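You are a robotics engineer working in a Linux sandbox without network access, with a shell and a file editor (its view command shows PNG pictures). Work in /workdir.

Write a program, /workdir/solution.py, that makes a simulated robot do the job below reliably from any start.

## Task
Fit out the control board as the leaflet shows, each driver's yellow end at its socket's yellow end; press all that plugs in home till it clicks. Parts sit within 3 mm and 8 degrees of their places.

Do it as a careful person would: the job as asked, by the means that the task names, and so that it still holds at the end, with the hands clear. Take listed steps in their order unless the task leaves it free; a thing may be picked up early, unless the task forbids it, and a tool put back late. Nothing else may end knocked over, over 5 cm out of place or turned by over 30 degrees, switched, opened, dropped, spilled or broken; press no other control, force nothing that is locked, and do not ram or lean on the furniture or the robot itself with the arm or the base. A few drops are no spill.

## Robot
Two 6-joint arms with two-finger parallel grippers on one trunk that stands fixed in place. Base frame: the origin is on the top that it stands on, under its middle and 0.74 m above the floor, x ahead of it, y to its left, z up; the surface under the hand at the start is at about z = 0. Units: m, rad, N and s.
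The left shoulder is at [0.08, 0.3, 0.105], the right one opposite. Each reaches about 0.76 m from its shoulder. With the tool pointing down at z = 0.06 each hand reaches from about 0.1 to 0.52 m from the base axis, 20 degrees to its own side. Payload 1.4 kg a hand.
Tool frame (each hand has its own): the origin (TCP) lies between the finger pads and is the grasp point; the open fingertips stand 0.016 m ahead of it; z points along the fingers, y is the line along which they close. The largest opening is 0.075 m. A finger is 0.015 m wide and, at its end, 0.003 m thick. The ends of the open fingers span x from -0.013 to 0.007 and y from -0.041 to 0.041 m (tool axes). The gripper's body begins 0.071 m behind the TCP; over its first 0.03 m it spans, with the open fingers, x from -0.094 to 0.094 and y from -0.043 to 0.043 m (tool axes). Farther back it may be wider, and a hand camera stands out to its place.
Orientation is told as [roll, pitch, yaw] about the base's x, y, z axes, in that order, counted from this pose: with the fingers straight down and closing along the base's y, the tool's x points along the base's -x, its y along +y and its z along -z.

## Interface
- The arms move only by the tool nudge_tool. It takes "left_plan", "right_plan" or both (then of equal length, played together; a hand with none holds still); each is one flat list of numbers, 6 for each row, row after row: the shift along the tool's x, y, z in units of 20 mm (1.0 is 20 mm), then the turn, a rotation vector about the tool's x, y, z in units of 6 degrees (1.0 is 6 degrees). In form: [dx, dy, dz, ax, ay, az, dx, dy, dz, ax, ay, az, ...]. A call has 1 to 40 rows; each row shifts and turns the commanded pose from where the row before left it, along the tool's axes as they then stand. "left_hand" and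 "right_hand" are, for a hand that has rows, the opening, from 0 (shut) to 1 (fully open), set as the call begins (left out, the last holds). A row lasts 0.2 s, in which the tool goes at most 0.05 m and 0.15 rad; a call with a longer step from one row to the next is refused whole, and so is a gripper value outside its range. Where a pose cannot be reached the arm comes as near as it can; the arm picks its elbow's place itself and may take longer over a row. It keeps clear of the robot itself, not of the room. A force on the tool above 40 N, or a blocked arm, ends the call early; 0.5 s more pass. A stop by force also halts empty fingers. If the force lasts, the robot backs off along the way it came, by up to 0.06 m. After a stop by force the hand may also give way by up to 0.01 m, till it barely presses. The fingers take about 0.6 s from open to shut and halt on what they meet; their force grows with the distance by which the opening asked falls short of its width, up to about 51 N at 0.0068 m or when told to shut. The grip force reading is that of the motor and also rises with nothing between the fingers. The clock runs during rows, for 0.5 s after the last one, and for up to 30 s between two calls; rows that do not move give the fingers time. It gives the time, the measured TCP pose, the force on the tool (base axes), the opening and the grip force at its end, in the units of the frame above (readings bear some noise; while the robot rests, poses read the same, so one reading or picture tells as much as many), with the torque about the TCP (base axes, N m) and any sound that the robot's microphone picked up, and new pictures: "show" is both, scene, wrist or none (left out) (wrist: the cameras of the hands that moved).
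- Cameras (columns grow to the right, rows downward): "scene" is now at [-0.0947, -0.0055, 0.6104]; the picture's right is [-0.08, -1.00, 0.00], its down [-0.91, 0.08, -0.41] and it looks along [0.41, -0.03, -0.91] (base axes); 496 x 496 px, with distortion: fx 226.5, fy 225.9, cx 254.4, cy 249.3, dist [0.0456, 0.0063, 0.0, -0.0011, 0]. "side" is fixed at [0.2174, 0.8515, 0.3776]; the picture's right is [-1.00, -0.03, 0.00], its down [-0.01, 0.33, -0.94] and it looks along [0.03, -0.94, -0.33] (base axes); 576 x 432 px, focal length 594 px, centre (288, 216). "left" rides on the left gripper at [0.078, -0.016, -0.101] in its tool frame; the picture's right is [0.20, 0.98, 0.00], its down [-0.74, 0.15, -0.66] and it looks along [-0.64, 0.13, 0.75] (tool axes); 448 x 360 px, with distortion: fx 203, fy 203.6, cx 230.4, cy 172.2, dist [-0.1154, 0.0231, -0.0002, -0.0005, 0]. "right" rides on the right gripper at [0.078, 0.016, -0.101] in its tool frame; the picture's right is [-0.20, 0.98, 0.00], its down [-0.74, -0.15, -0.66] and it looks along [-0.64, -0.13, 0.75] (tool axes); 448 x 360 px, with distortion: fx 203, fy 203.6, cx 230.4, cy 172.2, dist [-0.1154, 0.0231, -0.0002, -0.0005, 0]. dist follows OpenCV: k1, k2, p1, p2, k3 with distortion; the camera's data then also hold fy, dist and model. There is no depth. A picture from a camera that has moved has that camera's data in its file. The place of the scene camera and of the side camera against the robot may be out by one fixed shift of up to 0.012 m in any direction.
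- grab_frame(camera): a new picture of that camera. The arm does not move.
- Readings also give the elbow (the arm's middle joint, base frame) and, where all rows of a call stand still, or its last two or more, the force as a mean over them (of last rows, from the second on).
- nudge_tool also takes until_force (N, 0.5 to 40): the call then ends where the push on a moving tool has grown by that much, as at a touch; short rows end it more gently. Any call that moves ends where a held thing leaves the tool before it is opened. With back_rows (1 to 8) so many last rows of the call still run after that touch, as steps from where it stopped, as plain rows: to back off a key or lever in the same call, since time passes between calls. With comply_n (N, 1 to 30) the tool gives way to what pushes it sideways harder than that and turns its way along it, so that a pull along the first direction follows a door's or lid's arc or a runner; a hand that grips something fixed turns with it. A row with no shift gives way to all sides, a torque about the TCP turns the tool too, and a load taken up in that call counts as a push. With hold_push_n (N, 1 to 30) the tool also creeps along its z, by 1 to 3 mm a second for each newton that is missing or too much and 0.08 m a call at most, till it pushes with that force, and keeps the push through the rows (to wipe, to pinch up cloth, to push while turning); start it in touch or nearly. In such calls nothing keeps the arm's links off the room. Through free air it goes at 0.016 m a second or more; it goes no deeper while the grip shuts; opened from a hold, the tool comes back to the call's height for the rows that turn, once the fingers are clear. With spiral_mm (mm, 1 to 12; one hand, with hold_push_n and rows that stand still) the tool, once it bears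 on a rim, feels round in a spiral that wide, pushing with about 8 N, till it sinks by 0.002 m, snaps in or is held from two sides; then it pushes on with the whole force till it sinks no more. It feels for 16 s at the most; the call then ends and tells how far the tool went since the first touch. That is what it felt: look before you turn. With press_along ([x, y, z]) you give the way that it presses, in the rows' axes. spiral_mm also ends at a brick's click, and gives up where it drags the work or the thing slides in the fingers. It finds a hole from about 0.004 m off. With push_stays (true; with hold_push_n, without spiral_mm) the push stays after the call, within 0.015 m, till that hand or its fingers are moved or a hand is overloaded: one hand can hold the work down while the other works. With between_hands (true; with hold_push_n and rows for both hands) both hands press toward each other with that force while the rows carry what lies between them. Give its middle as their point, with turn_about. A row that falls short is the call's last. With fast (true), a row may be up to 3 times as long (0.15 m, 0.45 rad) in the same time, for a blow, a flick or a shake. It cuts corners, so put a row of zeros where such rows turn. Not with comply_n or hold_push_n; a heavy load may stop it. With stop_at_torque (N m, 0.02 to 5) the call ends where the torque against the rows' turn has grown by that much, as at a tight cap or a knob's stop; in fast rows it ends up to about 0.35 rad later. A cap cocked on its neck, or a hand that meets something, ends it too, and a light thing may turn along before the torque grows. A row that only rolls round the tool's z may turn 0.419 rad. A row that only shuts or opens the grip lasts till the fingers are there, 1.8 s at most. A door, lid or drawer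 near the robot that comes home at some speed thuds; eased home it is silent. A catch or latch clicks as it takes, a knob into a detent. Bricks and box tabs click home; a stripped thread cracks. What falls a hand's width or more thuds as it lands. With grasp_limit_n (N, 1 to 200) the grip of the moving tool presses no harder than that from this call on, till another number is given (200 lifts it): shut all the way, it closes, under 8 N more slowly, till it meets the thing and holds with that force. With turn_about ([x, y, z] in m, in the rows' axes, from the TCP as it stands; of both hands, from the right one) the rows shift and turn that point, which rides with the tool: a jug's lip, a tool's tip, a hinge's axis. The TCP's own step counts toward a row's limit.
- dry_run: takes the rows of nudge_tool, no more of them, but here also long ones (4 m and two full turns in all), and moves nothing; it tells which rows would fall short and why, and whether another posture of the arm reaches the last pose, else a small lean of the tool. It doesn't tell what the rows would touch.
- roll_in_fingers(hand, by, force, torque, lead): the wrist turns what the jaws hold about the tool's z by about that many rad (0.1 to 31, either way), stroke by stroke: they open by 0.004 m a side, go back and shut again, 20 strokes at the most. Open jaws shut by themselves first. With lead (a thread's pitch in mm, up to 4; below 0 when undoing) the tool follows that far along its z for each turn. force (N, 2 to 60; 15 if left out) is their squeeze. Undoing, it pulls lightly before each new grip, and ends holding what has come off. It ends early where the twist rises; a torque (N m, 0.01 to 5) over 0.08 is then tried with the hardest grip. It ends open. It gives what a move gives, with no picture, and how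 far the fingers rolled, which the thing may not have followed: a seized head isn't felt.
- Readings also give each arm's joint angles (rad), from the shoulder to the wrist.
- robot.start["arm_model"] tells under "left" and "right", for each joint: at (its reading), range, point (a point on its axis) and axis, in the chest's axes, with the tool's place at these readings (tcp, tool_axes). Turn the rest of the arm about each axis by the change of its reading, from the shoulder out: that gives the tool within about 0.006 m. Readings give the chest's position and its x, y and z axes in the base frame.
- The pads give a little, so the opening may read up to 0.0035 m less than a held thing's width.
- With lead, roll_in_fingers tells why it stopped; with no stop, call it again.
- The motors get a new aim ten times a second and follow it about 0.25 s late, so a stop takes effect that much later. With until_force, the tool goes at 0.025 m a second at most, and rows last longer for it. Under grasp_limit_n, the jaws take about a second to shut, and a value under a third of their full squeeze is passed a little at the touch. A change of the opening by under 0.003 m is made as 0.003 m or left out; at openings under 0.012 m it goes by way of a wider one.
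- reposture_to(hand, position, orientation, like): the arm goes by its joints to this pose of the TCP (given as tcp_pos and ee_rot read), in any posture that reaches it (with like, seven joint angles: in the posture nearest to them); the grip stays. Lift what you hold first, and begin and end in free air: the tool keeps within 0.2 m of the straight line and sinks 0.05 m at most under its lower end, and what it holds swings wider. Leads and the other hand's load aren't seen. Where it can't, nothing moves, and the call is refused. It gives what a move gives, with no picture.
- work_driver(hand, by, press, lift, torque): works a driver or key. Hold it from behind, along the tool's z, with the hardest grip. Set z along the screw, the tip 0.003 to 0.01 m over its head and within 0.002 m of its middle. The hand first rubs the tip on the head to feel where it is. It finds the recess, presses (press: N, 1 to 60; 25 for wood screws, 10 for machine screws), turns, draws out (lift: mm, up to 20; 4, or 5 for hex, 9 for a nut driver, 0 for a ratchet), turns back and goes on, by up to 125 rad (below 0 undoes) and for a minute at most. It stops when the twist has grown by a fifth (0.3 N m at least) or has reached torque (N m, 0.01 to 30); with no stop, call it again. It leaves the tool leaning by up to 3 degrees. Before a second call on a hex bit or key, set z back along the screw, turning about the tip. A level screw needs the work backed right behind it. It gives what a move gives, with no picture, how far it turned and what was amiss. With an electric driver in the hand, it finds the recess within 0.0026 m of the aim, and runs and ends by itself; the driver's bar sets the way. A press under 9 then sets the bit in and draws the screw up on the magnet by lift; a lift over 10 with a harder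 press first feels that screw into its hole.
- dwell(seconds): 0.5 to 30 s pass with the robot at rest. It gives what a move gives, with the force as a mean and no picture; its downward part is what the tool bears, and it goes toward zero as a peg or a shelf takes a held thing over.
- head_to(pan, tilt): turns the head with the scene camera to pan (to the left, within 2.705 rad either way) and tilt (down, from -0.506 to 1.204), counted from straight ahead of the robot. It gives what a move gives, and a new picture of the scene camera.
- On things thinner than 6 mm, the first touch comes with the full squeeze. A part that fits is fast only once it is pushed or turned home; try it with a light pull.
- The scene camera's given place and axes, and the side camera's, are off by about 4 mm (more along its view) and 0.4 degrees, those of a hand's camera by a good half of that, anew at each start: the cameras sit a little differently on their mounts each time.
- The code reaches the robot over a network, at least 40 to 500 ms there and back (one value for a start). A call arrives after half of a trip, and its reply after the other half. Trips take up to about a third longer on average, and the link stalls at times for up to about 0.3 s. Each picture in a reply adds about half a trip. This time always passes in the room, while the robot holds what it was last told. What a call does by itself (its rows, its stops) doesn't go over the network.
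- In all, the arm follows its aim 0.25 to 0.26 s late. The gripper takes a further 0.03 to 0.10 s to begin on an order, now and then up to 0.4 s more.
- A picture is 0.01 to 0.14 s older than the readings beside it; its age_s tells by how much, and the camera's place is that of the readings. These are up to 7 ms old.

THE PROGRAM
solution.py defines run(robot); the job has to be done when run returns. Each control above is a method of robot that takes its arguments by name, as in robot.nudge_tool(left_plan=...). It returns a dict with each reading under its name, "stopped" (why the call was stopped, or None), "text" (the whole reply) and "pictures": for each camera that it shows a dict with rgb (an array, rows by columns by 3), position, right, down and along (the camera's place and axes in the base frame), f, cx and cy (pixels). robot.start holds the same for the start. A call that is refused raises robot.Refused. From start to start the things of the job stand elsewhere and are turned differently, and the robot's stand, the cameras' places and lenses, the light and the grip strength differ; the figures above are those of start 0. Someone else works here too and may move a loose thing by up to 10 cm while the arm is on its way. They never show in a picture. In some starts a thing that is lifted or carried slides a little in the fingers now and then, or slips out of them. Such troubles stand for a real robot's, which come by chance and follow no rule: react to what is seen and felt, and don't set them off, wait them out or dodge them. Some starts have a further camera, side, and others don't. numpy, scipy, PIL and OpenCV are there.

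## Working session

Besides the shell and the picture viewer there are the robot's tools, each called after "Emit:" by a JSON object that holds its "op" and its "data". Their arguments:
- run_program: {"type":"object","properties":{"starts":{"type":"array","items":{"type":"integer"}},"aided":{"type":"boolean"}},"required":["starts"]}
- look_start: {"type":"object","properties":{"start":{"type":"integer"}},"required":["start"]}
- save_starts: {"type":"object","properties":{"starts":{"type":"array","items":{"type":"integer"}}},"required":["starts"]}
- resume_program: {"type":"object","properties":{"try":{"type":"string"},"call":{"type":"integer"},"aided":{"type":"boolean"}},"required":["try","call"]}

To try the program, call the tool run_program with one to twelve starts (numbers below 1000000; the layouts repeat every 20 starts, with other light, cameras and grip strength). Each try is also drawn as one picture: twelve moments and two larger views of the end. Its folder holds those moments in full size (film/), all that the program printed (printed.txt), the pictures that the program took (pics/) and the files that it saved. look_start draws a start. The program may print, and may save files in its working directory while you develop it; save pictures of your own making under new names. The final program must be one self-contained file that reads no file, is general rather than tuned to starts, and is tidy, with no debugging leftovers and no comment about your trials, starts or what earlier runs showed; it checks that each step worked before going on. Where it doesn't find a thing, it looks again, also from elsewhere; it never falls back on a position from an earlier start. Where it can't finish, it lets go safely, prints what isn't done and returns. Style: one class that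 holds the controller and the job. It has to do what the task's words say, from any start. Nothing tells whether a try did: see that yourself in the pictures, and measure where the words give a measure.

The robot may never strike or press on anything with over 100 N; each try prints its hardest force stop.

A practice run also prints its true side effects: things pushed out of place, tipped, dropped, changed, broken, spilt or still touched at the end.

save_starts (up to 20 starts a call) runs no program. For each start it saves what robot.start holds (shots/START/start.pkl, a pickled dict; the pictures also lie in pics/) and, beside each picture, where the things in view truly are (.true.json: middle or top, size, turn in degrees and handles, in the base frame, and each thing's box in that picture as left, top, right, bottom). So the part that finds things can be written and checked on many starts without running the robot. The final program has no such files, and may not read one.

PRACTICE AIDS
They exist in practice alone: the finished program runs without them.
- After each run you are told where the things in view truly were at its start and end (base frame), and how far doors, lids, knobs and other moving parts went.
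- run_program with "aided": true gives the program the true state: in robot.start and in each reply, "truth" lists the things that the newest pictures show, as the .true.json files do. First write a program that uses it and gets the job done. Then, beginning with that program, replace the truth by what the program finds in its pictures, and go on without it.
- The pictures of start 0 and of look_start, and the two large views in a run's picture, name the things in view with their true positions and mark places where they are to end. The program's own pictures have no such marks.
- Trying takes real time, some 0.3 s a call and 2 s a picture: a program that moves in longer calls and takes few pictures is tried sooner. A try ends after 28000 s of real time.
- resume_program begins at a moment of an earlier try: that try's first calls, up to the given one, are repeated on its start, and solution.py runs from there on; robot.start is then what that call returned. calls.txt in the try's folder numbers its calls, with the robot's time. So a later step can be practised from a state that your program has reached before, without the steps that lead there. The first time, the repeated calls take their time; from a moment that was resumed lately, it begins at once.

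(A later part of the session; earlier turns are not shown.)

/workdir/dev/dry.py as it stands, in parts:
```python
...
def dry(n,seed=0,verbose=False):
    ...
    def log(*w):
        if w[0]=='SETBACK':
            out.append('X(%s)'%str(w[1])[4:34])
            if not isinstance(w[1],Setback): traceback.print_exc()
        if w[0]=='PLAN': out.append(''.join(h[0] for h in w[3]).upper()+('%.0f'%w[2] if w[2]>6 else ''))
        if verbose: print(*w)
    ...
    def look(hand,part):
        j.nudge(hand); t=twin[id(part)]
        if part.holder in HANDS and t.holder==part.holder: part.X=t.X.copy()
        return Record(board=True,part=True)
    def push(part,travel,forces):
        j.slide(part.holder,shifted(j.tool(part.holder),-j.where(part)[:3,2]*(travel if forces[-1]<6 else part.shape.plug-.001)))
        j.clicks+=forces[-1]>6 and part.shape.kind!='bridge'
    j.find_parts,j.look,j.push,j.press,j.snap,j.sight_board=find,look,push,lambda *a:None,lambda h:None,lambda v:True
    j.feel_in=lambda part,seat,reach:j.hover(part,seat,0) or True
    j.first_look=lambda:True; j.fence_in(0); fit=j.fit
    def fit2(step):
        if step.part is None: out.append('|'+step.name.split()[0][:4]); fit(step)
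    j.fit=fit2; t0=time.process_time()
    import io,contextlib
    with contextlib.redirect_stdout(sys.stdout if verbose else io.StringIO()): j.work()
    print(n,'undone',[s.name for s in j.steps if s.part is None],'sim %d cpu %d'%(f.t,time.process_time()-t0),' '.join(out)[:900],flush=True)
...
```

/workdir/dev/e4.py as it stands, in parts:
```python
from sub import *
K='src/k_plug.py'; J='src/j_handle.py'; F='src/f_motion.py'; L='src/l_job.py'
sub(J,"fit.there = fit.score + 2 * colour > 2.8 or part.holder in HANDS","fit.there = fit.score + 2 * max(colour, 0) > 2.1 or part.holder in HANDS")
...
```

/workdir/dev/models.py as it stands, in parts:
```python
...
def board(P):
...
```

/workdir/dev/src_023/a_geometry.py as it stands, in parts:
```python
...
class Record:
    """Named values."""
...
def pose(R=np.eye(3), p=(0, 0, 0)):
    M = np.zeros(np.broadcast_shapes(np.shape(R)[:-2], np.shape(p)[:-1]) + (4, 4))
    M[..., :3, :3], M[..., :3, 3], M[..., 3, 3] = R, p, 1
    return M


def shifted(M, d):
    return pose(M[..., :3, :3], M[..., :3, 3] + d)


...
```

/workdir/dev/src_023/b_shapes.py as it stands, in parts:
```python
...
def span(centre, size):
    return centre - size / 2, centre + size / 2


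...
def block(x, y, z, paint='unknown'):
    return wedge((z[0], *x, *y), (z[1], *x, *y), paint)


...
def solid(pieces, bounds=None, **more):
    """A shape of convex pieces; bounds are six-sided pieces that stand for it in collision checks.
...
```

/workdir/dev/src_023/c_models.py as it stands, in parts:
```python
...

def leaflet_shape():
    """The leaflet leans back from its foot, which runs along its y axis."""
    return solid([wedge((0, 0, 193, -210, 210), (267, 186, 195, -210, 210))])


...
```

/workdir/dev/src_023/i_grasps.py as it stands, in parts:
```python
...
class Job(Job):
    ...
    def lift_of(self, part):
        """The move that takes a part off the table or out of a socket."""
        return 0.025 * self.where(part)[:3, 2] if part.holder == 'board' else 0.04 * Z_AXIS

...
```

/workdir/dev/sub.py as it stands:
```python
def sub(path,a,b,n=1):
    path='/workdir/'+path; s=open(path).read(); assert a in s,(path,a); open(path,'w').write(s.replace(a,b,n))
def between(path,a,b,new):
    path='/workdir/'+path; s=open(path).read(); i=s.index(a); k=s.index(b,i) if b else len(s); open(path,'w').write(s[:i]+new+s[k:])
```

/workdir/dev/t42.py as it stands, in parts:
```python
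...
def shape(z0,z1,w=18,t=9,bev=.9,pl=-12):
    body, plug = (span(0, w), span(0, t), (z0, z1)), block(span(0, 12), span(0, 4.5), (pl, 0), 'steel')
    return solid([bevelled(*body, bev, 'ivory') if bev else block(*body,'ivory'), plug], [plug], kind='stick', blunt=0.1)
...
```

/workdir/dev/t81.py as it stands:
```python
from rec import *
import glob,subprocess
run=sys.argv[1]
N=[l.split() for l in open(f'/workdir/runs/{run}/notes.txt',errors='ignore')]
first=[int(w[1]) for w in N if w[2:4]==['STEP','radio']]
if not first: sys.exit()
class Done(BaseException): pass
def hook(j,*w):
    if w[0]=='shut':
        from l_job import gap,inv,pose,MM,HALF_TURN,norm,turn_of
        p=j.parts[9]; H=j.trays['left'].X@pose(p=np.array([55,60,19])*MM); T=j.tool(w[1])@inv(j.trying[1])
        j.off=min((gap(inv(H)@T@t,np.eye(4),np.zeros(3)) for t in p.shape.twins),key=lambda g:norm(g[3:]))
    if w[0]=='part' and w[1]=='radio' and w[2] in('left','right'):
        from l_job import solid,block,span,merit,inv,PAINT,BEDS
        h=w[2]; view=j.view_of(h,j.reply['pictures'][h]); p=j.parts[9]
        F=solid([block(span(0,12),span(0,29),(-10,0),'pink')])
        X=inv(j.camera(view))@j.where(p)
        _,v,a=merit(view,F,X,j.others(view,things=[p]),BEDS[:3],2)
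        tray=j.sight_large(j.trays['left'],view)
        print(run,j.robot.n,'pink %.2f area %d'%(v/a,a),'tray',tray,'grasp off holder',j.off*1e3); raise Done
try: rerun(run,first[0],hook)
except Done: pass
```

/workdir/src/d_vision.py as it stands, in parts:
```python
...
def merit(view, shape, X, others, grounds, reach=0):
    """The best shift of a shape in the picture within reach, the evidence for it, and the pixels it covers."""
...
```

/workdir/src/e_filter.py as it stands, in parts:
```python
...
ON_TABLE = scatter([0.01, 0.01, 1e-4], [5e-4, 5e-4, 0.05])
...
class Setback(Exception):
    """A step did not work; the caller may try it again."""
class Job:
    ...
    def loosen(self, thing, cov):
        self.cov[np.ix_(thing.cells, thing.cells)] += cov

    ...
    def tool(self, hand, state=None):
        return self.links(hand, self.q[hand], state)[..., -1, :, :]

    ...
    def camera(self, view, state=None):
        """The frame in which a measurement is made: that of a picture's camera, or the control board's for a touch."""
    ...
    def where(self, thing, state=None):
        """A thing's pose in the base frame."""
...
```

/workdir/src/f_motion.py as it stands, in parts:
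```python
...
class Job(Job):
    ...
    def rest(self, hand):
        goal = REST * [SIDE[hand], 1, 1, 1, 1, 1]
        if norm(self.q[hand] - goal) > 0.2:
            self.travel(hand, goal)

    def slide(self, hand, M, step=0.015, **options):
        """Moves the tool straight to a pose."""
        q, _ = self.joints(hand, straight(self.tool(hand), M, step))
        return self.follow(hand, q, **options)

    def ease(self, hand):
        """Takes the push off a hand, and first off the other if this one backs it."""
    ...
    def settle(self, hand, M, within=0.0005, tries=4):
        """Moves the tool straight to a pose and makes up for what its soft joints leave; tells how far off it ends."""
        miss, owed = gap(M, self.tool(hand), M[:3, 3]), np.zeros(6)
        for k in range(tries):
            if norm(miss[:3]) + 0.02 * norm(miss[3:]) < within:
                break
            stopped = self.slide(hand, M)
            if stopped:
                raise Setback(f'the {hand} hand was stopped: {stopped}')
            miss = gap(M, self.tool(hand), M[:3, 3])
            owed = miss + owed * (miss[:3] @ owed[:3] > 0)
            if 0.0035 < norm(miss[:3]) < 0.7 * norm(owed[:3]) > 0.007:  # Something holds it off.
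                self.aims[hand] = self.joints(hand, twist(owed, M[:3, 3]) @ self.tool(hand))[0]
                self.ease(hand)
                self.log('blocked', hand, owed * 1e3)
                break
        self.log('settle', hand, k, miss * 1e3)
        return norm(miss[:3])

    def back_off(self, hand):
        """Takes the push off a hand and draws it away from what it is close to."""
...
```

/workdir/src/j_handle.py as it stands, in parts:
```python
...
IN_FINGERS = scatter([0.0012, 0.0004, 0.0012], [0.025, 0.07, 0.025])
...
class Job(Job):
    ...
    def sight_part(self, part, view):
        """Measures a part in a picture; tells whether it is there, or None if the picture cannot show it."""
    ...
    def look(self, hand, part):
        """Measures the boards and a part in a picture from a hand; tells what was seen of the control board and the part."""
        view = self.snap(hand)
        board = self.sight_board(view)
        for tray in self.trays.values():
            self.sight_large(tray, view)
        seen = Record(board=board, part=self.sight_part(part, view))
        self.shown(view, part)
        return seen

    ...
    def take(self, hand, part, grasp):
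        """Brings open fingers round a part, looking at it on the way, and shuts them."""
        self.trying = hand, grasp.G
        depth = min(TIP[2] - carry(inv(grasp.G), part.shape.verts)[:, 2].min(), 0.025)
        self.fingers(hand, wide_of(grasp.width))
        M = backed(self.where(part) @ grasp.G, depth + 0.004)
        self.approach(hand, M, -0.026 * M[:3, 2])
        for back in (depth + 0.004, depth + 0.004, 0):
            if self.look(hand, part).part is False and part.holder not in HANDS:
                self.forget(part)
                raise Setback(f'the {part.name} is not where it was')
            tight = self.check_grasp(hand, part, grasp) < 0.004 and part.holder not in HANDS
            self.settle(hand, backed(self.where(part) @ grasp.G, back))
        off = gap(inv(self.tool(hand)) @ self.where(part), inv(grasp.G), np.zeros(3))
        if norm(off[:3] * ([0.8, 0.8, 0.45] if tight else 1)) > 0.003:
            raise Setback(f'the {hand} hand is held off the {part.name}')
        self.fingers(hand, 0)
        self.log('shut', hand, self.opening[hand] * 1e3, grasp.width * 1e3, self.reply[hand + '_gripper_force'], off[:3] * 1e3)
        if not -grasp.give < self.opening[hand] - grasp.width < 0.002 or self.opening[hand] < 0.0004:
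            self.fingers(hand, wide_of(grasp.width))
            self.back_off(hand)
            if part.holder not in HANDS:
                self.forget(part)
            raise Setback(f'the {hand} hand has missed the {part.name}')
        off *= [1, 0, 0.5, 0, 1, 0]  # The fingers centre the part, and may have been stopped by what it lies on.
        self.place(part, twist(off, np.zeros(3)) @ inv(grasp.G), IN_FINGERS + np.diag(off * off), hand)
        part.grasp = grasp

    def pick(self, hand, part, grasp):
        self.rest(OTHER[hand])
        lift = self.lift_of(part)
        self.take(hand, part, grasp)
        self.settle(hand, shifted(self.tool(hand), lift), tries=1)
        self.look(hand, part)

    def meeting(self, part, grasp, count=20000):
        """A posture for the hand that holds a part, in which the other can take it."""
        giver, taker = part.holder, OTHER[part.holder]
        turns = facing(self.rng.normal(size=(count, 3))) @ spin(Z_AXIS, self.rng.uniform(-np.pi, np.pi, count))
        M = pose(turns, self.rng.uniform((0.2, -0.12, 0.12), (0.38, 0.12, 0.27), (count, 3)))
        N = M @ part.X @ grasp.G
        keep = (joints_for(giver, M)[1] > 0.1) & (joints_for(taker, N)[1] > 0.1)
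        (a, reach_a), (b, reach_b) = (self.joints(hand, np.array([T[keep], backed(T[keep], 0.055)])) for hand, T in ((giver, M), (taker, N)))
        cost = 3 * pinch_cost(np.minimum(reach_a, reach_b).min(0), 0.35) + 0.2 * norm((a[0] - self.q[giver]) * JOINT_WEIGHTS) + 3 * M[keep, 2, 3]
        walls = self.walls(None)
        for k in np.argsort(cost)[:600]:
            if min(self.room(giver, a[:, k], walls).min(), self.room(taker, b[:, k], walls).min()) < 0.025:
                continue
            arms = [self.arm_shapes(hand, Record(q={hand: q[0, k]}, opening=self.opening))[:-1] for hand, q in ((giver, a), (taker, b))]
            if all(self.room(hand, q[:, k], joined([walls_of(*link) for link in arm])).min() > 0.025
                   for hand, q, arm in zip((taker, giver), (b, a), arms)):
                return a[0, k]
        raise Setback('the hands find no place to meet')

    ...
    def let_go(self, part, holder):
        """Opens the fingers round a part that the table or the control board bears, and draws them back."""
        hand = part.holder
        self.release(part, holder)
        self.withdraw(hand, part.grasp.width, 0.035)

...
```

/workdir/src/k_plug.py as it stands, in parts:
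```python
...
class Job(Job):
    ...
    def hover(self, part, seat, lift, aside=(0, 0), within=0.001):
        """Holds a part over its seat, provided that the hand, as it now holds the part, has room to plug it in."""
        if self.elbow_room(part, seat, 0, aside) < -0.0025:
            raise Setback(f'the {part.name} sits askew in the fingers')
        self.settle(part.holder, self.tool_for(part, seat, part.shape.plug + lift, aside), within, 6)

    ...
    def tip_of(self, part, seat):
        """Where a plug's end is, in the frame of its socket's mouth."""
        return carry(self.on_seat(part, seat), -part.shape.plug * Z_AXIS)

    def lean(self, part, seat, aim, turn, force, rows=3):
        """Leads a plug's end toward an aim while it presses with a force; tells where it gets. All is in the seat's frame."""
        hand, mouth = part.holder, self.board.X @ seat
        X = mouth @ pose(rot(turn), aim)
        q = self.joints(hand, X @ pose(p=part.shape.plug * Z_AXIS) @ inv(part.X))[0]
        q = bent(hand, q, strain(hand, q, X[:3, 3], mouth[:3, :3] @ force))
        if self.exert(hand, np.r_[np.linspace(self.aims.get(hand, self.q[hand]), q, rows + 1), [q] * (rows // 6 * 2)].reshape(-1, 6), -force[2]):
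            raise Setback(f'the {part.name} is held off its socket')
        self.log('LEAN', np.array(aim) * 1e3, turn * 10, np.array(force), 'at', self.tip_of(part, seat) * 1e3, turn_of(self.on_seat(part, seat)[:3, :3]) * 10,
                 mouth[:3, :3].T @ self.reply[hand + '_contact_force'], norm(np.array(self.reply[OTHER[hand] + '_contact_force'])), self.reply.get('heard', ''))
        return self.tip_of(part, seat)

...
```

```bash
cd /workdir/dev; cat > e5.py <<'E'
from sub import *
K='src/k_plug.py'; J='src/j_handle.py'; F='src/f_motion.py'; L='src/l_job.py'; C='src/c_models.py'
sub(K,"np.r_[np.linspace(self.aims.get(hand, self.q[hand]), q, rows + 1), [q] * (rows // 6 * 2)].reshape(-1, 6)","np.linspace(self.aims.get(hand, self.q[hand]), q, rows + 1)")
between(K,"            self.ease(hand)\n            if self.clicks > clicks:\n                return True\n            self.loosen(part","            self.look(hand, part)\n            self.hover(part, seat, 0.004)\n        return False",'''            self.ease(hand)
            self.loosen(self.board, ON_TABLE / 25)
            if self.clicks > clicks:
                return True
            self.loosen(part, IN_FINGERS)
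            self.settle(hand, shifted(self.tool(hand), (0.005 - self.tip_of(part, seat)[2]) * self.where(part)[:3, 2]), 0.002)
''')
sub(J,"seen = Record(board=board, part=self.sight_part(part, view))","seen = Record(view=view, board=board, part=self.sight_part(part, view))")
between(J,"    def pick(","    def meeting(",'''    def wedged(self, part, view):
        """Whether a picture shows that the radio card has taken its holder along."""
        X, others = inv(self.camera(view)) @ self.where(part), self.others(view, things=[part])
        _, pink, area = merit(view, CARD_HOLDER, X, others, BEDS[:3], 2)
        self.log('WEDGED', pink / (area + 1), area)
        return pink > area + 50

    def pick(self, hand, part, grasp):
        self.rest(OTHER[hand])
        lift = self.lift_of(part)
        self.take(hand, part, grasp)
        M = self.tool(hand)
        self.settle(hand, shifted(M, lift), tries=1)
        view = self.look(hand, part).view
        if part.shape.kind == 'radio' and self.wedged(part, view):
            self.settle(hand, M, tries=2)
            self.let_go(part, None)
            raise Setback(f'the {part.name} is wedged in its holder')

''')
sub(C,"def leaflet_shape():","CARD_HOLDER = solid([block(span(0, 12), span(0, 29), (-10, 0), 'pink')])\n\n\ndef leaflet_shape():")
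sub('dev/dry.py',"return Record(board=True,part=True)","return Record(board=True,part=True,view=None)")
sub('dev/dry.py',"    j.feel_in=lambda part,seat,reach:j.hover(part,seat,0) or True","""    j.wedged=lambda *a:False; feel=j.feel_in; rock=j.rock_in; tries=[0]
    def lean(part,seat,aim,turn,force,rows=3):
        X=j.board.X@seat@pose(rot(turn),aim); j.slide(part.holder,X@pose(p=part.shape.plug*Z_AXIS)@inv(part.X))
        tries[0]+=force[2]<-7; j.clicks+=tries[0]==14
        return j.tip_of(part,seat)*[1,0,1]
    j.lean=lean""")
E
python3 e5.py; for r in 025_start86 025_start80 025_start99; do timeout 200 python3 t81.py $r | tail -1 & done; wait; timeout 500 python3 dry.py 12 & timeout 500 python3 dry.py 17; wait; cat wrapper_some.py
```

```text
025_start99 806 pink -1.63 area 724 tray True grasp off holder [  0.01   0.98  -0.39 -12.11  -2.62  22.65]
025_start80 741 pink -0.04 area 343 tray True grasp off holder [  1.87   0.14   1.8    1.54 -32.    -2.73]
025_start86 897 pink 1.49 area 391 tray None grasp off holder [0.08 3.3  0.96 7.33 6.86 3.07]
12 undone [] sim 723 cpu 63 |X LR LR R |Y LR LR R |Z1 LR LR R |Z2 LR LR R |extr LR LR R |10 LR10 LR6 R |15 LR LR R |30 RL RL L |rela LR LR R |radi L L |memo RL RL L |fan R R
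17 undone [] sim 821 cpu 80 |X LR LR R |Y LR LR R |Z1 LR LR R |Z2 LRL LRL RL X(left hand has missed the drive) RL X(left hand has missed the drive) RL6 X(left hand has missed the drive) RL7 X(left hand has missed the drive) RL RL L |extr LR LR R |10 RL RL L |15 RL RL L |30 RL RL L |rela LR LR R |radi L L |memo RL RL L |fan R R
import sys,os,shutil
if not os.path.exists('src'): shutil.copytree('/workdir/src','src',ignore=shutil.ignore_patterns('__pycache__'))
sys.path[:0]=['/workdir/dev']
from rec import *
sys.path.insert(0,os.path.abspath('src'))
from l_job import *
import resource
ONLY=[10]
class Enough(BaseException): pass
def run(robot):
    cv2.setNumThreads(1); robot=Recorder(robot); j=Job(); j.setup(robot); logger(j); shower(j); events(j); fit=j.fit; log=j.log; n=[0]
    def fit_saved(step):
        if step.part is None:
            save(j,f'job_{robot.n}.pkl'); j.log('STEP',step.name); fit(step)
    def counted(*w):
        log(*w); n[0]+=w[0]=='SETBACK'
        if w[0]=='SETBACK' and not isinstance(w[1],Setback): import traceback; log('BUG',traceback.format_exc())
        if n[0]>6 or j.reply['time_s']>900 or os.path.exists('/workdir/STOP'): raise Enough
    j.fit=fit_saved; j.log=counted
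    try:
        j.first_look()
        for k in ONLY: j.fit(j.steps[k])
        for h in HANDS: j.attempt(j.clear_away,h)
    except Enough: print('cut short')
    save(j,'job_end.pkl')
    print('cpu %d s, %d MB'%(time.process_time(),resource.getrusage(0).ru_maxrss/1024))
```

```bash
cd /workdir; cp dev/wrapper_some.py solution.py; rm -f STOP
```

```text
(no output)
```

Emit:
{"op": "run_program", "data": {"starts": [112,117,103,111,108,116,110,113,101,104,106,102]}}

```text
start 112: the program ran to its end; ended at 410 s after 186 calls; force stops 0; side effects: none; picture: runs/026_start112/film.png
truly, at the start (base frame, m): control board middle [0.338, -0.081, 0.03], turned 89.0 degrees; fan bridge middle [0.428, -0.411, 0.029], turned 110.0 degrees; axis driver module middle [0.256, 0.229, 0.017], turned 78.0 degrees; axis driver module middle [0.273, 0.318, 0.008], turned -40.0 degrees; axis driver module middle [0.218, 0.144, 0.011], turned -161.0 degrees; axis driver module middle [0.385, 0.208, 0.017], turned 138.0 degrees; extruder driver module middle [0.345, 0.299, 0.017], turned 133.0 degrees; blade fuse middle [0.223, -0.323, 0.002], turned -155.0 degrees; blade fuse middle [0.319, -0.373, 0.011], turned -123.0 degrees; blade fuse middle [0.335, -0.267, 0.011], turned -178.0 degrees; bed relay middle [0.446, 0.306, 0.023], turned 65.0 degrees; radio card middle [0.408, 0.151, 0.033], turned -87.0 degrees; memory stick middle [0.298, -0.441, 0.02], turned -96.0 degrees; parts board middle [0.364, -0.367, 0.01], turned -96.0 degrees; parts board middle [0.346, 0.203, 0.01], turned -87.0 degrees; leaflet middle [0.619, -0.073, 0.133], turned -90.0 degrees
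truly, at the end (base frame, m): control board middle [0.338, -0.081, 0.03], turned 89.0 degrees; fan bridge middle [0.428, -0.411, 0.029], turned 110.0 degrees; axis driver module middle [0.256, 0.229, 0.017], turned 78.0 degrees; axis driver module middle [0.273, 0.318, 0.008], turned -40.0 degrees; axis driver module middle [0.218, 0.144, 0.011], turned -161.0 degrees; axis driver module middle [0.385, 0.208, 0.017], turned 138.0 degrees; extruder driver module middle [0.345, 0.299, 0.017], turned 133.0 degrees; blade fuse middle [0.223, -0.323, 0.002], turned -155.0 degrees; blade fuse middle [0.319, -0.373, 0.011], turned -123.0 degrees; blade fuse middle [0.335, -0.267, 0.011], turned -178.0 degrees; bed relay middle [0.446, 0.306, 0.023], turned 65.0 degrees; radio card middle [0.408, 0.151, 0.033], turned -87.0 degrees; memory stick middle [0.441, 0.007, 0.022], turned -91.0 degrees; parts board middle [0.364, -0.367, 0.01], turned -96.0 degrees; parts board middle [0.346, 0.203, 0.01], turned -87.0 degrees
cpu 98 s, 207 MB

start 117: the program ran to its end; ended at 890 s after 455 calls; force stops 0; side effects: none; picture: runs/026_start117/film.png
truly, at the start (base frame, m): control board middle [0.315, -0.015, 0.03], turned -90.0 degrees; fan bridge middle [0.371, -0.397, 0.025], turned -121.0 degrees; axis driver module middle [0.143, 0.327, 0.008], turned 64.0 degrees; axis driver module middle [0.167, 0.14, 0.011], turned -136.0 degrees; axis driver module middle [0.339, 0.339, 0.017], turned 138.0 degrees; axis driver module middle [0.381, 0.341, 0.017], turned -149.0 degrees; extruder driver module middle [0.256, 0.277, 0.017], turned -133.0 degrees; blade fuse middle [0.17, -0.166, 0.002], turned -103.0 degrees; blade fuse middle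 [0.271, -0.383, 0.011], turned 170.0 degrees; blade fuse middle [0.25, -0.216, 0.011], turned -138.0 degrees; bed relay middle [0.453, 0.216, 0.017], turned -15.0 degrees; radio card middle [0.355, 0.2, 0.033], turned -90.0 degrees; memory stick middle [0.233, -0.413, 0.02], turned -96.0 degrees; parts board middle [0.295, 0.255, 0.01], turned -90.0 degrees; parts board middle [0.3, -0.34, 0.01], turned -96.0 degrees; leaflet middle [0.577, -0.034, 0.133], turned -89.0 degrees
truly, at the end (base frame, m): control board middle [0.315, -0.015, 0.03], turned -90.0 degrees; fan bridge middle [0.371, -0.397, 0.025], turned -121.0 degrees; axis driver module middle [0.143, 0.327, 0.008], turned 64.0 degrees; axis driver module middle [0.167, 0.14, 0.011], turned -136.0 degrees; axis driver module middle [0.339, 0.339, 0.017], turned 138.0 degrees; axis driver module middle [0.381, 0.341, 0.017], turned -149.0 degrees; extruder driver module middle [0.282, 0.291, 0.017], turned -136.0 degrees; blade fuse middle [0.17, -0.166, 0.002], turned -103.0 degrees; blade fuse middle [0.271, -0.383, 0.011], turned 170.0 degrees; blade fuse middle [0.25, -0.216, 0.011], turned -138.0 degrees; bed relay middle [0.453, 0.216, 0.017], turned -15.0 degrees; radio card middle [0.355, 0.2, 0.033], turned -90.0 degrees; memory stick middle [0.213, -0.105, 0.023], turned -90.0 degrees; parts board middle [0.3, -0.34, 0.01], turned -96.0 degrees; parts board middle [0.295, 0.255, 0.01], turned -90.0 degrees
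the right hand was stopped: stopped in row 22 (right hand): the arm was blocked; the commanded pose is now the measured one
the right hand was stopped: stopped in row 24 (right hand): the arm was blocked; the commanded pose is now the measured one
the stick does not go in
cpu 142 s, 207 MB

start 103: the program ran to its end; ended at 448 s after 217 calls; force stops 0; side effects: none; picture: runs/026_start103/film.png
truly, at the start (base frame, m): control board middle [0.415, 0.135, 0.03], turned -90.0 degrees; fan bridge middle [0.494, -0.202, 0.025], turned -50.0 degrees; axis driver module middle [0.268, 0.553, 0.008], turned 19.0 degrees; axis driver module middle [0.45, 0.487, 0.017], turned -142.0 degrees; axis driver module middle [0.342, 0.435, 0.017], turned 60.0 degrees; axis driver module middle [0.381, 0.357, 0.017], turned 67.0 degrees; extruder driver module middle [0.262, 0.403, 0.011], turned 179.0 degrees; blade fuse middle [0.346, -0.021, 0.006], turned 90.0 degrees; blade fuse middle [0.356, -0.182, 0.011], turned 7.0 degrees; blade fuse middle [0.319, -0.098, 0.011], turned 139.0 degrees; bed relay middle [0.507, 0.403, 0.023], turned 2.0 degrees; radio card middle [0.449, 0.345, 0.033], turned -94.0 degrees; memory stick middle [0.337, -0.235, 0.02], turned -90.0 degrees; parts board middle [0.395, -0.155, 0.01], turned -90.0 degrees; parts board middle [0.393, 0.404, 0.01], turned -94.0 degrees
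truly, at the end (base frame, m): control board middle [0.415, 0.135, 0.03], turned -90.0 degrees; fan bridge middle [0.494, -0.202, 0.025], turned -50.0 degrees; axis driver module middle [0.268, 0.553, 0.008], turned 19.0 degrees; axis driver module middle [0.45, 0.487, 0.017], turned -142.0 degrees; axis driver module middle [0.342, 0.435, 0.017], turned 60.0 degrees; axis driver module middle [0.381, 0.357, 0.017], turned 67.0 degrees; extruder driver module middle [0.262, 0.403, 0.011], turned 179.0 degrees; blade fuse middle [0.346, -0.021, 0.006], turned 90.0 degrees; blade fuse middle [0.356, -0.182, 0.011], turned 7.0 degrees; blade fuse middle [0.319, -0.098, 0.011], turned 139.0 degrees; bed relay middle [0.507, 0.403, 0.023], turned 2.0 degrees; radio card middle [0.449, 0.345, 0.033], turned -94.0 degrees; memory stick middle [0.314, 0.045, 0.023], turned -90.0 degrees; parts board middle [0.393, 0.404, 0.01], turned -94.0 degrees; parts board middle [0.395, -0.155, 0.01], turned -90.0 degrees
the left hand cannot back the control board
cpu 112 s, 209 MB

start 111: the program ran to its end; ended at 385 s after 174 calls; force stops 0; side effects: none; picture: runs/026_start111/film.png
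truly, at the start (base frame, m): control board middle [0.386, -0.077, 0.03], turned -179.0 degrees; fan bridge middle [0.481, -0.446, 0.025], turned 89.0 degrees; axis driver module middle [0.283, 0.353, 0.008], turned -10.0 degrees; axis driver module middle [0.493, 0.18, 0.017], turned -35.0 degrees; axis driver module middle [0.48, 0.082, 0.01], turned -71.0 degrees; axis driver module middle [0.538, 0.148, 0.011], turned 19.0 degrees; extruder driver module middle [0.323, 0.163, 0.017], turned 39.0 degrees; blade fuse middle [0.289, -0.271, 0.009], turned 176.0 degrees; blade fuse middle [0.471, -0.275, 0.011], turned 73.0 degrees; blade fuse middle [0.27, -0.21, 0.002], turned 113.0 degrees; bed relay middle [0.437, 0.298, 0.023], turned 102.0 degrees; radio card middle [0.457, 0.147, 0.033], turned -84.0 degrees; memory stick middle [0.34, -0.468, 0.02], turned -95.0 degrees; parts board middle [0.392, 0.196, 0.01], turned -84.0 degrees; parts board middle [0.404, -0.393, 0.01], turned -95.0 degrees; leaflet middle [0.667, -0.074, 0.133], turned -90.0 degrees
truly, at the end (base frame, m): control board middle [0.386, -0.077, 0.03], turned -179.0 degrees; fan bridge middle [0.481, -0.446, 0.025], turned 89.0 degrees; axis driver module middle [0.283, 0.353, 0.008], turned -10.0 degrees; axis driver module middle [0.493, 0.18, 0.017], turned -35.0 degrees; axis driver module middle [0.48, 0.082, 0.01], turned -71.0 degrees; axis driver module middle [0.538, 0.148, 0.011], turned 19.0 degrees; extruder driver module middle [0.323, 0.163, 0.017], turned 39.0 degrees; blade fuse middle [0.289, -0.271, 0.009], turned 176.0 degrees; blade fuse middle [0.471, -0.275, 0.011], turned 73.0 degrees; blade fuse middle [0.27, -0.21, 0.002], turned 113.0 degrees; bed relay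 middle [0.437, 0.298, 0.023], turned 102.0 degrees; radio card middle [0.457, 0.147, 0.033], turned -84.0 degrees; memory stick middle [0.295, 0.023, 0.023], turned 1.0 degrees; parts board middle [0.404, -0.393, 0.01], turned -95.0 degrees; parts board middle [0.392, 0.196, 0.01], turned -84.0 degrees
cpu 97 s, 202 MB

start 108: the program ran to its end; ended at 341 s after 138 calls; force stops 0; side effects: none; picture: runs/026_start108/film.png
truly, at the start (base frame, m): control board middle [0.345, 0.036, 0.03], turned -25.0 degrees; fan bridge middle [0.416, -0.289, 0.025], turned 87.0 degrees; axis driver module middle [0.241, 0.411, 0.008], turned -23.0 degrees; axis driver module middle [0.28, 0.19, 0.012], turned -84.0 degrees; axis driver module middle [0.352, 0.229, 0.017], turned 126.0 degrees; axis driver module middle [0.415, 0.236, 0.017], turned -166.0 degrees; extruder driver module middle [0.429, 0.383, 0.017], turned 157.0 degrees; blade fuse middle [0.291, -0.202, 0.011], turned 124.0 degrees; blade fuse middle [0.33, -0.358, 0.011], turned 34.0 degrees; blade fuse middle [0.342, -0.2, 0.011], turned -38.0 degrees; bed relay middle [0.337, 0.399, 0.023], turned 88.0 degrees; radio card middle [0.455, 0.25, 0.033], turned -90.0 degrees; memory stick middle [0.331, -0.325, 0.02], turned -87.0 degrees; parts board middle [0.395, 0.305, 0.01], turned -90.0 degrees; parts board middle [0.385, -0.242, 0.01], turned -87.0 degrees; leaflet middle [0.664, 0.04, 0.133], turned -94.0 degrees
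truly, at the end (base frame, m): control board middle [0.345, 0.036, 0.03], turned -26.0 degrees; fan bridge middle [0.416, -0.289, 0.025], turned 87.0 degrees; axis driver module middle [0.241, 0.411, 0.008], turned -23.0 degrees; axis driver module middle [0.28, 0.19, 0.012], turned -84.0 degrees; axis driver module middle [0.352, 0.229, 0.017], turned 126.0 degrees; axis driver module middle [0.415, 0.236, 0.017], turned -166.0 degrees; extruder driver module middle [0.429, 0.383, 0.017], turned 157.0 degrees; blade fuse middle [0.291, -0.202, 0.011], turned 124.0 degrees; blade fuse middle [0.33, -0.358, 0.011], turned 34.0 degrees; blade fuse middle [0.342, -0.2, 0.011], turned -38.0 degrees; bed relay middle [0.337, 0.399, 0.023], turned 88.0 degrees; radio card middle [0.455, 0.25, 0.033], turned -90.0 degrees; memory stick middle [0.382, -0.094, 0.021], turned -26.0 degrees; parts board middle [0.395, 0.305, 0.01], turned -90.0 degrees; parts board middle [0.385, -0.242, 0.01], turned -87.0 degrees
cpu 82 s, 208 MB

start 116: the program ran to its end; ended at 618 s after 347 calls; force stops 0; side effects: none; picture: runs/026_start116/film.png
truly, at the start (base frame, m): control board middle [0.302, 0.103, 0.03], turned -84.0 degrees; fan bridge middle [0.422, -0.296, 0.025], turned -44.0 degrees; axis driver module middle [0.179, 0.487, 0.008], turned 66.0 degrees; axis driver module middle [0.346, 0.496, 0.008], turned 56.0 degrees; axis driver module middle [0.244, 0.305, 0.017], turned 117.0 degrees; axis driver module middle [0.186, 0.295, 0.017], turned -104.0 degrees; extruder driver module middle [0.273, 0.261, 0.017], turned 60.0 degrees; blade fuse middle [0.166, -0.15, 0.002], turned 77.0 degrees; blade fuse middle [0.268, -0.254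, 0.011], turned 148.0 degrees; blade fuse middle [0.17, -0.064, 0.002], turned -170.0 degrees; bed relay middle [0.379, 0.352, 0.023], turned 87.0 degrees; radio card middle [0.355, 0.3, 0.033], turned -90.0 degrees; memory stick middle [0.239, -0.304, 0.02], turned -91.0 degrees; parts board middle [0.295, 0.355, 0.01], turned -90.0 degrees; parts board middle [0.298, -0.225, 0.01], turned -91.0 degrees; leaflet middle [0.571, 0.056, 0.133], turned -93.0 degrees
truly, at the end (base frame, m): control board middle [0.301, 0.103, 0.03], turned -84.0 degrees; fan bridge middle [0.422, -0.296, 0.025], turned -44.0 degrees; axis driver module middle [0.179, 0.487, 0.008], turned 66.0 degrees; axis driver module middle [0.346, 0.496, 0.008], turned 56.0 degrees; axis driver module middle [0.244, 0.305, 0.017], turned 117.0 degrees; axis driver module middle [0.186, 0.295, 0.017], turned -104.0 degrees; extruder driver module middle [0.273, 0.261, 0.017], turned 60.0 degrees; blade fuse middle [0.166, -0.15, 0.002], turned 77.0 degrees; blade fuse middle [0.268, -0.254, 0.011], turned 148.0 degrees; blade fuse middle [0.17, -0.064, 0.002], turned -170.0 degrees; bed relay middle [0.379, 0.352, 0.023], turned 87.0 degrees; radio card middle [0.355, 0.3, 0.033], turned -90.0 degrees; memory stick middle [0.209, 0.004, 0.022], turned -86.0 degrees; parts board middle [0.295, 0.355, 0.01], turned -90.0 degrees; parts board middle [0.298, -0.225, 0.01], turned -91.0 degrees
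the stick does not go in
cpu 115 s, 215 MB

start 110: the program ran to its end; ended at 699 s after 376 calls; force stops 0; side effects: none; picture: runs/026_start110/film.png
truly, at the start (base frame, m): control board middle [0.365, -0.015, 0.03], turned -90.0 degrees; fan bridge middle [0.371, -0.183, 0.025], turned 179.0 degrees; axis driver module middle [0.215, 0.338, 0.013], turned 120.0 degrees; axis driver module middle [0.237, 0.159, 0.017], turned -177.0 degrees; axis driver module middle [0.357, 0.352, 0.017], turned -58.0 degrees; axis driver module middle [0.483, 0.186, 0.01], turned -23.0 degrees; extruder driver module middle [0.373, 0.272, 0.017], turned -22.0 degrees; blade fuse middle [0.267, -0.252, 0.011], turned -54.0 degrees; blade fuse middle [0.359, -0.269, 0.011], turned -172.0 degrees; blade fuse middle [0.319, -0.242, 0.011], turned -149.0 degrees; bed relay middle [0.359, 0.203, 0.023], turned -75.0 degrees; radio card middle [0.405, 0.2, 0.033], turned -90.0 degrees; memory stick middle [0.287, -0.385, 0.02], turned -90.0 degrees; parts board middle [0.345, 0.255, 0.01], turned -90.0 degrees; parts board middle [0.345, -0.305, 0.01], turned -90.0 degrees; leaflet middle [0.62, -0.009, 0.133], turned -89.0 degrees
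truly, at the end (base frame, m): control board middle [0.365, -0.015, 0.03], turned -90.0 degrees; fan bridge middle [0.371, -0.183, 0.025], turned 179.0 degrees; axis driver module middle [0.215, 0.338, 0.013], turned 120.0 degrees; axis driver module middle [0.237, 0.159, 0.017], turned -177.0 degrees; axis driver module middle [0.357, 0.352, 0.017], turned -58.0 degrees; axis driver module middle [0.483, 0.186, 0.01], turned -23.0 degrees; extruder driver module middle [0.373, 0.272, 0.017], turned -22.0 degrees; blade fuse middle [0.267, -0.252, 0.011], turned -54.0 degrees; blade fuse middle [0.413, -0.237, 0.011], turned 157.0 degrees; blade fuse middle [0.319, -0.242, 0.011], turned -149.0 degrees; bed relay middle [0.359, 0.203, 0.023], turned -75.0 degrees; radio card middle [0.405, 0.2, 0.033], turned -90.0 degrees; memory stick middle [0.264, -0.105, 0.022], turned -90.0 degrees; parts board middle [0.345, -0.305, 0.01], turned -90.0 degrees; parts board middle [0.345, 0.255, 0.01], turned -90.0 degrees
the stick does not go in
cpu 135 s, 215 MB

start 113: the program ran to its end; ended at 807 s after 327 calls; force stops 0; side effects: none; picture: runs/026_start113/film.png
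truly, at the start (base frame, m): control board middle [0.397, 0.116, 0.03], turned -166.0 degrees; fan bridge middle [0.515, -0.23, 0.029], turned -85.0 degrees; axis driver module middle [0.255, 0.361, 0.011], turned -162.0 degrees; axis driver module middle [0.471, 0.344, 0.017], turned 37.0 degrees; axis driver module middle [0.377, 0.321, 0.017], turned 10.0 degrees; axis driver module middle [0.423, 0.382, 0.017], turned -61.0 degrees; extruder driver module middle [0.381, 0.476, 0.011], turned 59.0 degrees; blade fuse middle [0.33, -0.104, 0.011], turned -55.0 degrees; blade fuse middle [0.461, -0.248, 0.011], turned 65.0 degrees; blade fuse middle [0.313, -0.053, 0.002], turned 155.0 degrees; bed relay middle [0.526, 0.437, 0.02], turned 0.0 degrees; radio card middle [0.455, 0.3, 0.033], turned -90.0 degrees; memory stick middle [0.349, -0.297, 0.02], turned -86.0 degrees; parts board middle [0.395, 0.355, 0.01], turned -90.0 degrees; parts board middle [0.401, -0.213, 0.01], turned -86.0 degrees; leaflet middle [0.676, 0.102, 0.133], turned -89.0 degrees
truly, at the end (base frame, m): control board middle [0.397, 0.116, 0.03], turned -167.0 degrees; fan bridge middle [0.515, -0.23, 0.029], turned -85.0 degrees; axis driver module middle [0.255, 0.361, 0.011], turned -162.0 degrees; axis driver module middle [0.471, 0.344, 0.017], turned 37.0 degrees; axis driver module middle [0.377, 0.321, 0.017], turned 10.0 degrees; axis driver module middle [0.423, 0.382, 0.017], turned -61.0 degrees; extruder driver module middle [0.381, 0.476, 0.011], turned 59.0 degrees; blade fuse middle [0.33, -0.104, 0.011], turned -55.0 degrees; blade fuse middle [0.461, -0.248, 0.011], turned 65.0 degrees; blade fuse middle [0.313, -0.053, 0.002], turned 155.0 degrees; bed relay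 middle [0.526, 0.437, 0.02], turned 0.0 degrees; radio card middle [0.455, 0.3, 0.033], turned -90.0 degrees; memory stick middle [0.286, 0.194, 0.023], turned -167.0 degrees; parts board middle [0.395, 0.355, 0.01], turned -90.0 degrees; parts board middle [0.401, -0.213, 0.01], turned -86.0 degrees
the stick sits askew in the fingers
the right hand has no room to take the stick
cpu 153 s, 210 MB

start 101: the program ran to its end; ended at 304 s after 134 calls; force stops 0; side effects: none; picture: runs/026_start101/film.png
truly, at the start (base frame, m): control board middle [0.366, -0.05, 0.03], turned 10.0 degrees; fan bridge middle [0.517, -0.367, 0.025], turned -51.0 degrees; axis driver module middle [0.248, 0.265, 0.011], turned -176.0 degrees; axis driver module middle [0.519, 0.347, 0.011], turned 53.0 degrees; axis driver module middle [0.362, 0.16, 0.017], turned 169.0 degrees; axis driver module middle [0.468, 0.123, 0.008], turned -74.0 degrees; extruder driver module middle [0.552, 0.167, 0.012], turned 4.0 degrees; blade fuse middle [0.374, -0.261, 0.011], turned -104.0 degrees; blade fuse middle [0.356, -0.421, 0.011], turned -20.0 degrees; blade fuse middle [0.29, -0.202, 0.011], turned -179.0 degrees; bed relay middle [0.482, 0.25, 0.023], turned 22.0 degrees; radio card middle [0.452, 0.204, 0.033], turned -84.0 degrees; memory stick middle [0.337, -0.382, 0.02], turned -89.0 degrees; parts board middle [0.394, -0.302, 0.01], turned -89.0 degrees; parts board middle [0.387, 0.253, 0.01], turned -84.0 degrees; leaflet middle [0.668, -0.016, 0.133], turned -86.0 degrees
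truly, at the end (base frame, m): control board middle [0.366, -0.05, 0.03], turned 10.0 degrees; fan bridge middle [0.517, -0.367, 0.025], turned -51.0 degrees; axis driver module middle [0.248, 0.265, 0.011], turned -176.0 degrees; axis driver module middle [0.519, 0.347, 0.011], turned 53.0 degrees; axis driver module middle [0.362, 0.16, 0.017], turned 169.0 degrees; axis driver module middle [0.468, 0.123, 0.008], turned -74.0 degrees; extruder driver module middle [0.552, 0.167, 0.012], turned 4.0 degrees; blade fuse middle [0.374, -0.261, 0.011], turned -104.0 degrees; blade fuse middle [0.356, -0.421, 0.011], turned -20.0 degrees; blade fuse middle [0.29, -0.202, 0.011], turned -179.0 degrees; bed relay middle [0.482, 0.25, 0.023], turned 22.0 degrees; radio card middle [0.452, 0.204, 0.033], turned -84.0 degrees; memory stick middle [0.472, -0.135, 0.021], turned 10.0 degrees; parts board middle [0.394, -0.302, 0.01], turned -89.0 degrees; parts board middle [0.387, 0.253, 0.01], turned -84.0 degrees
cpu 76 s, 209 MB

start 104: the program ran to its end; ended at 343 s after 153 calls; force stops 0; side effects: none; picture: runs/026_start104/film.png
truly, at the start (base frame, m): control board middle [0.236, 0.016, 0.03], turned -7.0 degrees; fan bridge middle [0.357, -0.262, 0.029], turned -89.0 degrees; axis driver module middle [0.125, 0.368, 0.008], turned 17.0 degrees; axis driver module middle [0.409, 0.281, 0.017], turned -121.0 degrees; axis driver module middle [0.356, 0.408, 0.017], turned -79.0 degrees; axis driver module middle [0.226, 0.406, 0.017], turned -37.0 degrees; extruder driver module middle [0.348, 0.2, 0.016], turned -76.0 degrees; blade fuse middle [0.176, -0.218, 0.007], turned 171.0 degrees; blade fuse middle [0.427, -0.168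, 0.007], turned 0.0 degrees; blade fuse middle [0.275, -0.219, 0.011], turned 176.0 degrees; bed relay middle [0.229, 0.269, 0.023], turned 112.0 degrees; radio card middle [0.36, 0.251, 0.033], turned -88.0 degrees; memory stick middle [0.246, -0.343, 0.02], turned -89.0 degrees; parts board middle [0.298, 0.304, 0.01], turned -88.0 degrees; parts board middle [0.302, -0.263, 0.01], turned -89.0 degrees; leaflet middle [0.574, 0.045, 0.133], turned -90.0 degrees
truly, at the end (base frame, m): control board middle [0.236, 0.016, 0.03], turned -7.0 degrees; fan bridge middle [0.357, -0.262, 0.029], turned -89.0 degrees; axis driver module middle [0.125, 0.368, 0.008], turned 17.0 degrees; axis driver module middle [0.409, 0.281, 0.017], turned -121.0 degrees; axis driver module middle [0.356, 0.408, 0.017], turned -79.0 degrees; axis driver module middle [0.226, 0.406, 0.017], turned -37.0 degrees; extruder driver module middle [0.348, 0.2, 0.016], turned -76.0 degrees; blade fuse middle [0.176, -0.218, 0.007], turned 171.0 degrees; blade fuse middle [0.427, -0.168, 0.007], turned 0.0 degrees; blade fuse middle [0.275, -0.219, 0.011], turned 176.0 degrees; bed relay middle [0.229, 0.269, 0.023], turned 112.0 degrees; radio card middle [0.36, 0.251, 0.033], turned -88.0 degrees; memory stick middle [0.314, -0.095, 0.021], turned -7.0 degrees; parts board middle [0.298, 0.304, 0.01], turned -88.0 degrees; parts board middle [0.302, -0.263, 0.01], turned -89.0 degrees
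cpu 90 s, 205 MB

start 106: the program ran to its end; ended at 416 s after 176 calls; force stops 1, the hardest at 40 N; side effects: none; picture: runs/026_start106/film.png
truly, at the start (base frame, m): control board middle [0.298, 0.109, 0.03], turned -18.0 degrees; fan bridge middle [0.411, -0.214, 0.025], turned -84.0 degrees; axis driver module middle [0.182, 0.49, 0.011], turned 18.0 degrees; axis driver module middle [0.399, 0.312, 0.017], turned -75.0 degrees; axis driver module middle [0.303, 0.276, 0.017], turned 160.0 degrees; axis driver module middle [0.183, 0.34, 0.017], turned -48.0 degrees; extruder driver module middle [0.267, 0.301, 0.017], turned -85.0 degrees; blade fuse middle [0.161, -0.181, 0.002], turned -129.0 degrees; blade fuse middle [0.269, -0.238, 0.011], turned -115.0 degrees; blade fuse middle [0.298, -0.058, 0.002], turned 41.0 degrees; bed relay middle [0.364, 0.362, 0.023], turned 7.0 degrees; radio card middle [0.355, 0.3, 0.033], turned -90.0 degrees; memory stick middle [0.237, -0.285, 0.02], turned -90.0 degrees; parts board middle [0.295, 0.355, 0.01], turned -90.0 degrees; parts board middle [0.295, -0.205, 0.01], turned -90.0 degrees; leaflet middle [0.568, 0.052, 0.133], turned -92.0 degrees
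truly, at the end (base frame, m): control board middle [0.298, 0.109, 0.03], turned -18.0 degrees; fan bridge middle [0.411, -0.214, 0.025], turned -84.0 degrees; axis driver module middle [0.182, 0.49, 0.011], turned 18.0 degrees; axis driver module middle [0.399, 0.312, 0.017], turned -75.0 degrees; axis driver module middle [0.303, 0.276, 0.017], turned 160.0 degrees; axis driver module middle [0.183, 0.34, 0.017], turned -48.0 degrees; extruder driver module middle [0.267, 0.301, 0.017], turned -85.0 degrees; blade fuse middle [0.161, -0.181, 0.002], turned -129.0 degrees; blade fuse middle [0.345, -0.266, 0.011], turned -118.0 degrees; blade fuse middle [0.298, -0.058, 0.002], turned 41.0 degrees; bed relay middle [0.364, 0.362, 0.023], turned 7.0 degrees; radio card middle [0.355, 0.3, 0.033], turned -90.0 degrees; memory stick middle [0.352, -0.015, 0.021], turned -19.0 degrees; parts board middle [0.295, 0.355, 0.01], turned -90.0 degrees; parts board middle [0.295, -0.205, 0.01], turned -90.0 degrees
cpu 87 s, 214 MB

start 102: the program ran to its end; ended at 488 s after 242 calls; force stops 0; side effects: none; picture: runs/026_start102/film.png
truly, at the start (base frame, m): control board middle [0.391, 0.031, 0.03], turned 77.0 degrees; fan bridge middle [0.452, -0.371, 0.025], turned -102.0 degrees; axis driver module middle [0.185, 0.349, 0.008], turned -51.0 degrees; axis driver module middle [0.263, 0.254, 0.017], turned 11.0 degrees; axis driver module middle [0.471, 0.364, 0.017], turned -63.0 degrees; axis driver module middle [0.336, 0.238, 0.017], turned 22.0 degrees; extruder driver module middle [0.42, 0.397, 0.017], turned 173.0 degrees; blade fuse middle [0.302, -0.259, 0.011], turned -87.0 degrees; blade fuse middle [0.383, -0.379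, 0.011], turned -47.0 degrees; blade fuse middle [0.33, -0.219, 0.011], turned -52.0 degrees; bed relay middle [0.416, 0.213, 0.023], turned -57.0 degrees; radio card middle [0.422, 0.253, 0.033], turned -88.0 degrees; memory stick middle [0.279, -0.346, 0.02], turned -106.0 degrees; parts board middle [0.36, 0.305, 0.01], turned -88.0 degrees; parts board middle [0.357, -0.286, 0.01], turned -106.0 degrees; leaflet middle [0.63, 0.06, 0.133], turned -89.0 degrees
truly, at the end (base frame, m): control board middle [0.391, 0.031, 0.03], turned 77.0 degrees; fan bridge middle [0.452, -0.371, 0.025], turned -102.0 degrees; axis driver module middle [0.185, 0.349, 0.008], turned -51.0 degrees; axis driver module middle [0.263, 0.254, 0.017], turned 11.0 degrees; axis driver module middle [0.471, 0.364, 0.017], turned -63.0 degrees; axis driver module middle [0.336, 0.238, 0.017], turned 22.0 degrees; extruder driver module middle [0.42, 0.397, 0.017], turned 173.0 degrees; blade fuse middle [0.302, -0.259, 0.011], turned -87.0 degrees; blade fuse middle [0.383, -0.379, 0.011], turned -47.0 degrees; blade fuse middle [0.33, -0.219, 0.011], turned -52.0 degrees; bed relay middle [0.416, 0.213, 0.023], turned -57.0 degrees; radio card middle [0.422, 0.253, 0.033], turned -88.0 degrees; memory stick middle [0.51, 0.096, 0.022], turned 77.0 degrees; parts board middle [0.357, -0.286, 0.01], turned -106.0 degrees; parts board middle [0.36, 0.305, 0.01], turned -88.0 degrees
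the right hand finds no clear way
the right hand finds no clear way
cpu 105 s, 210 MB
```

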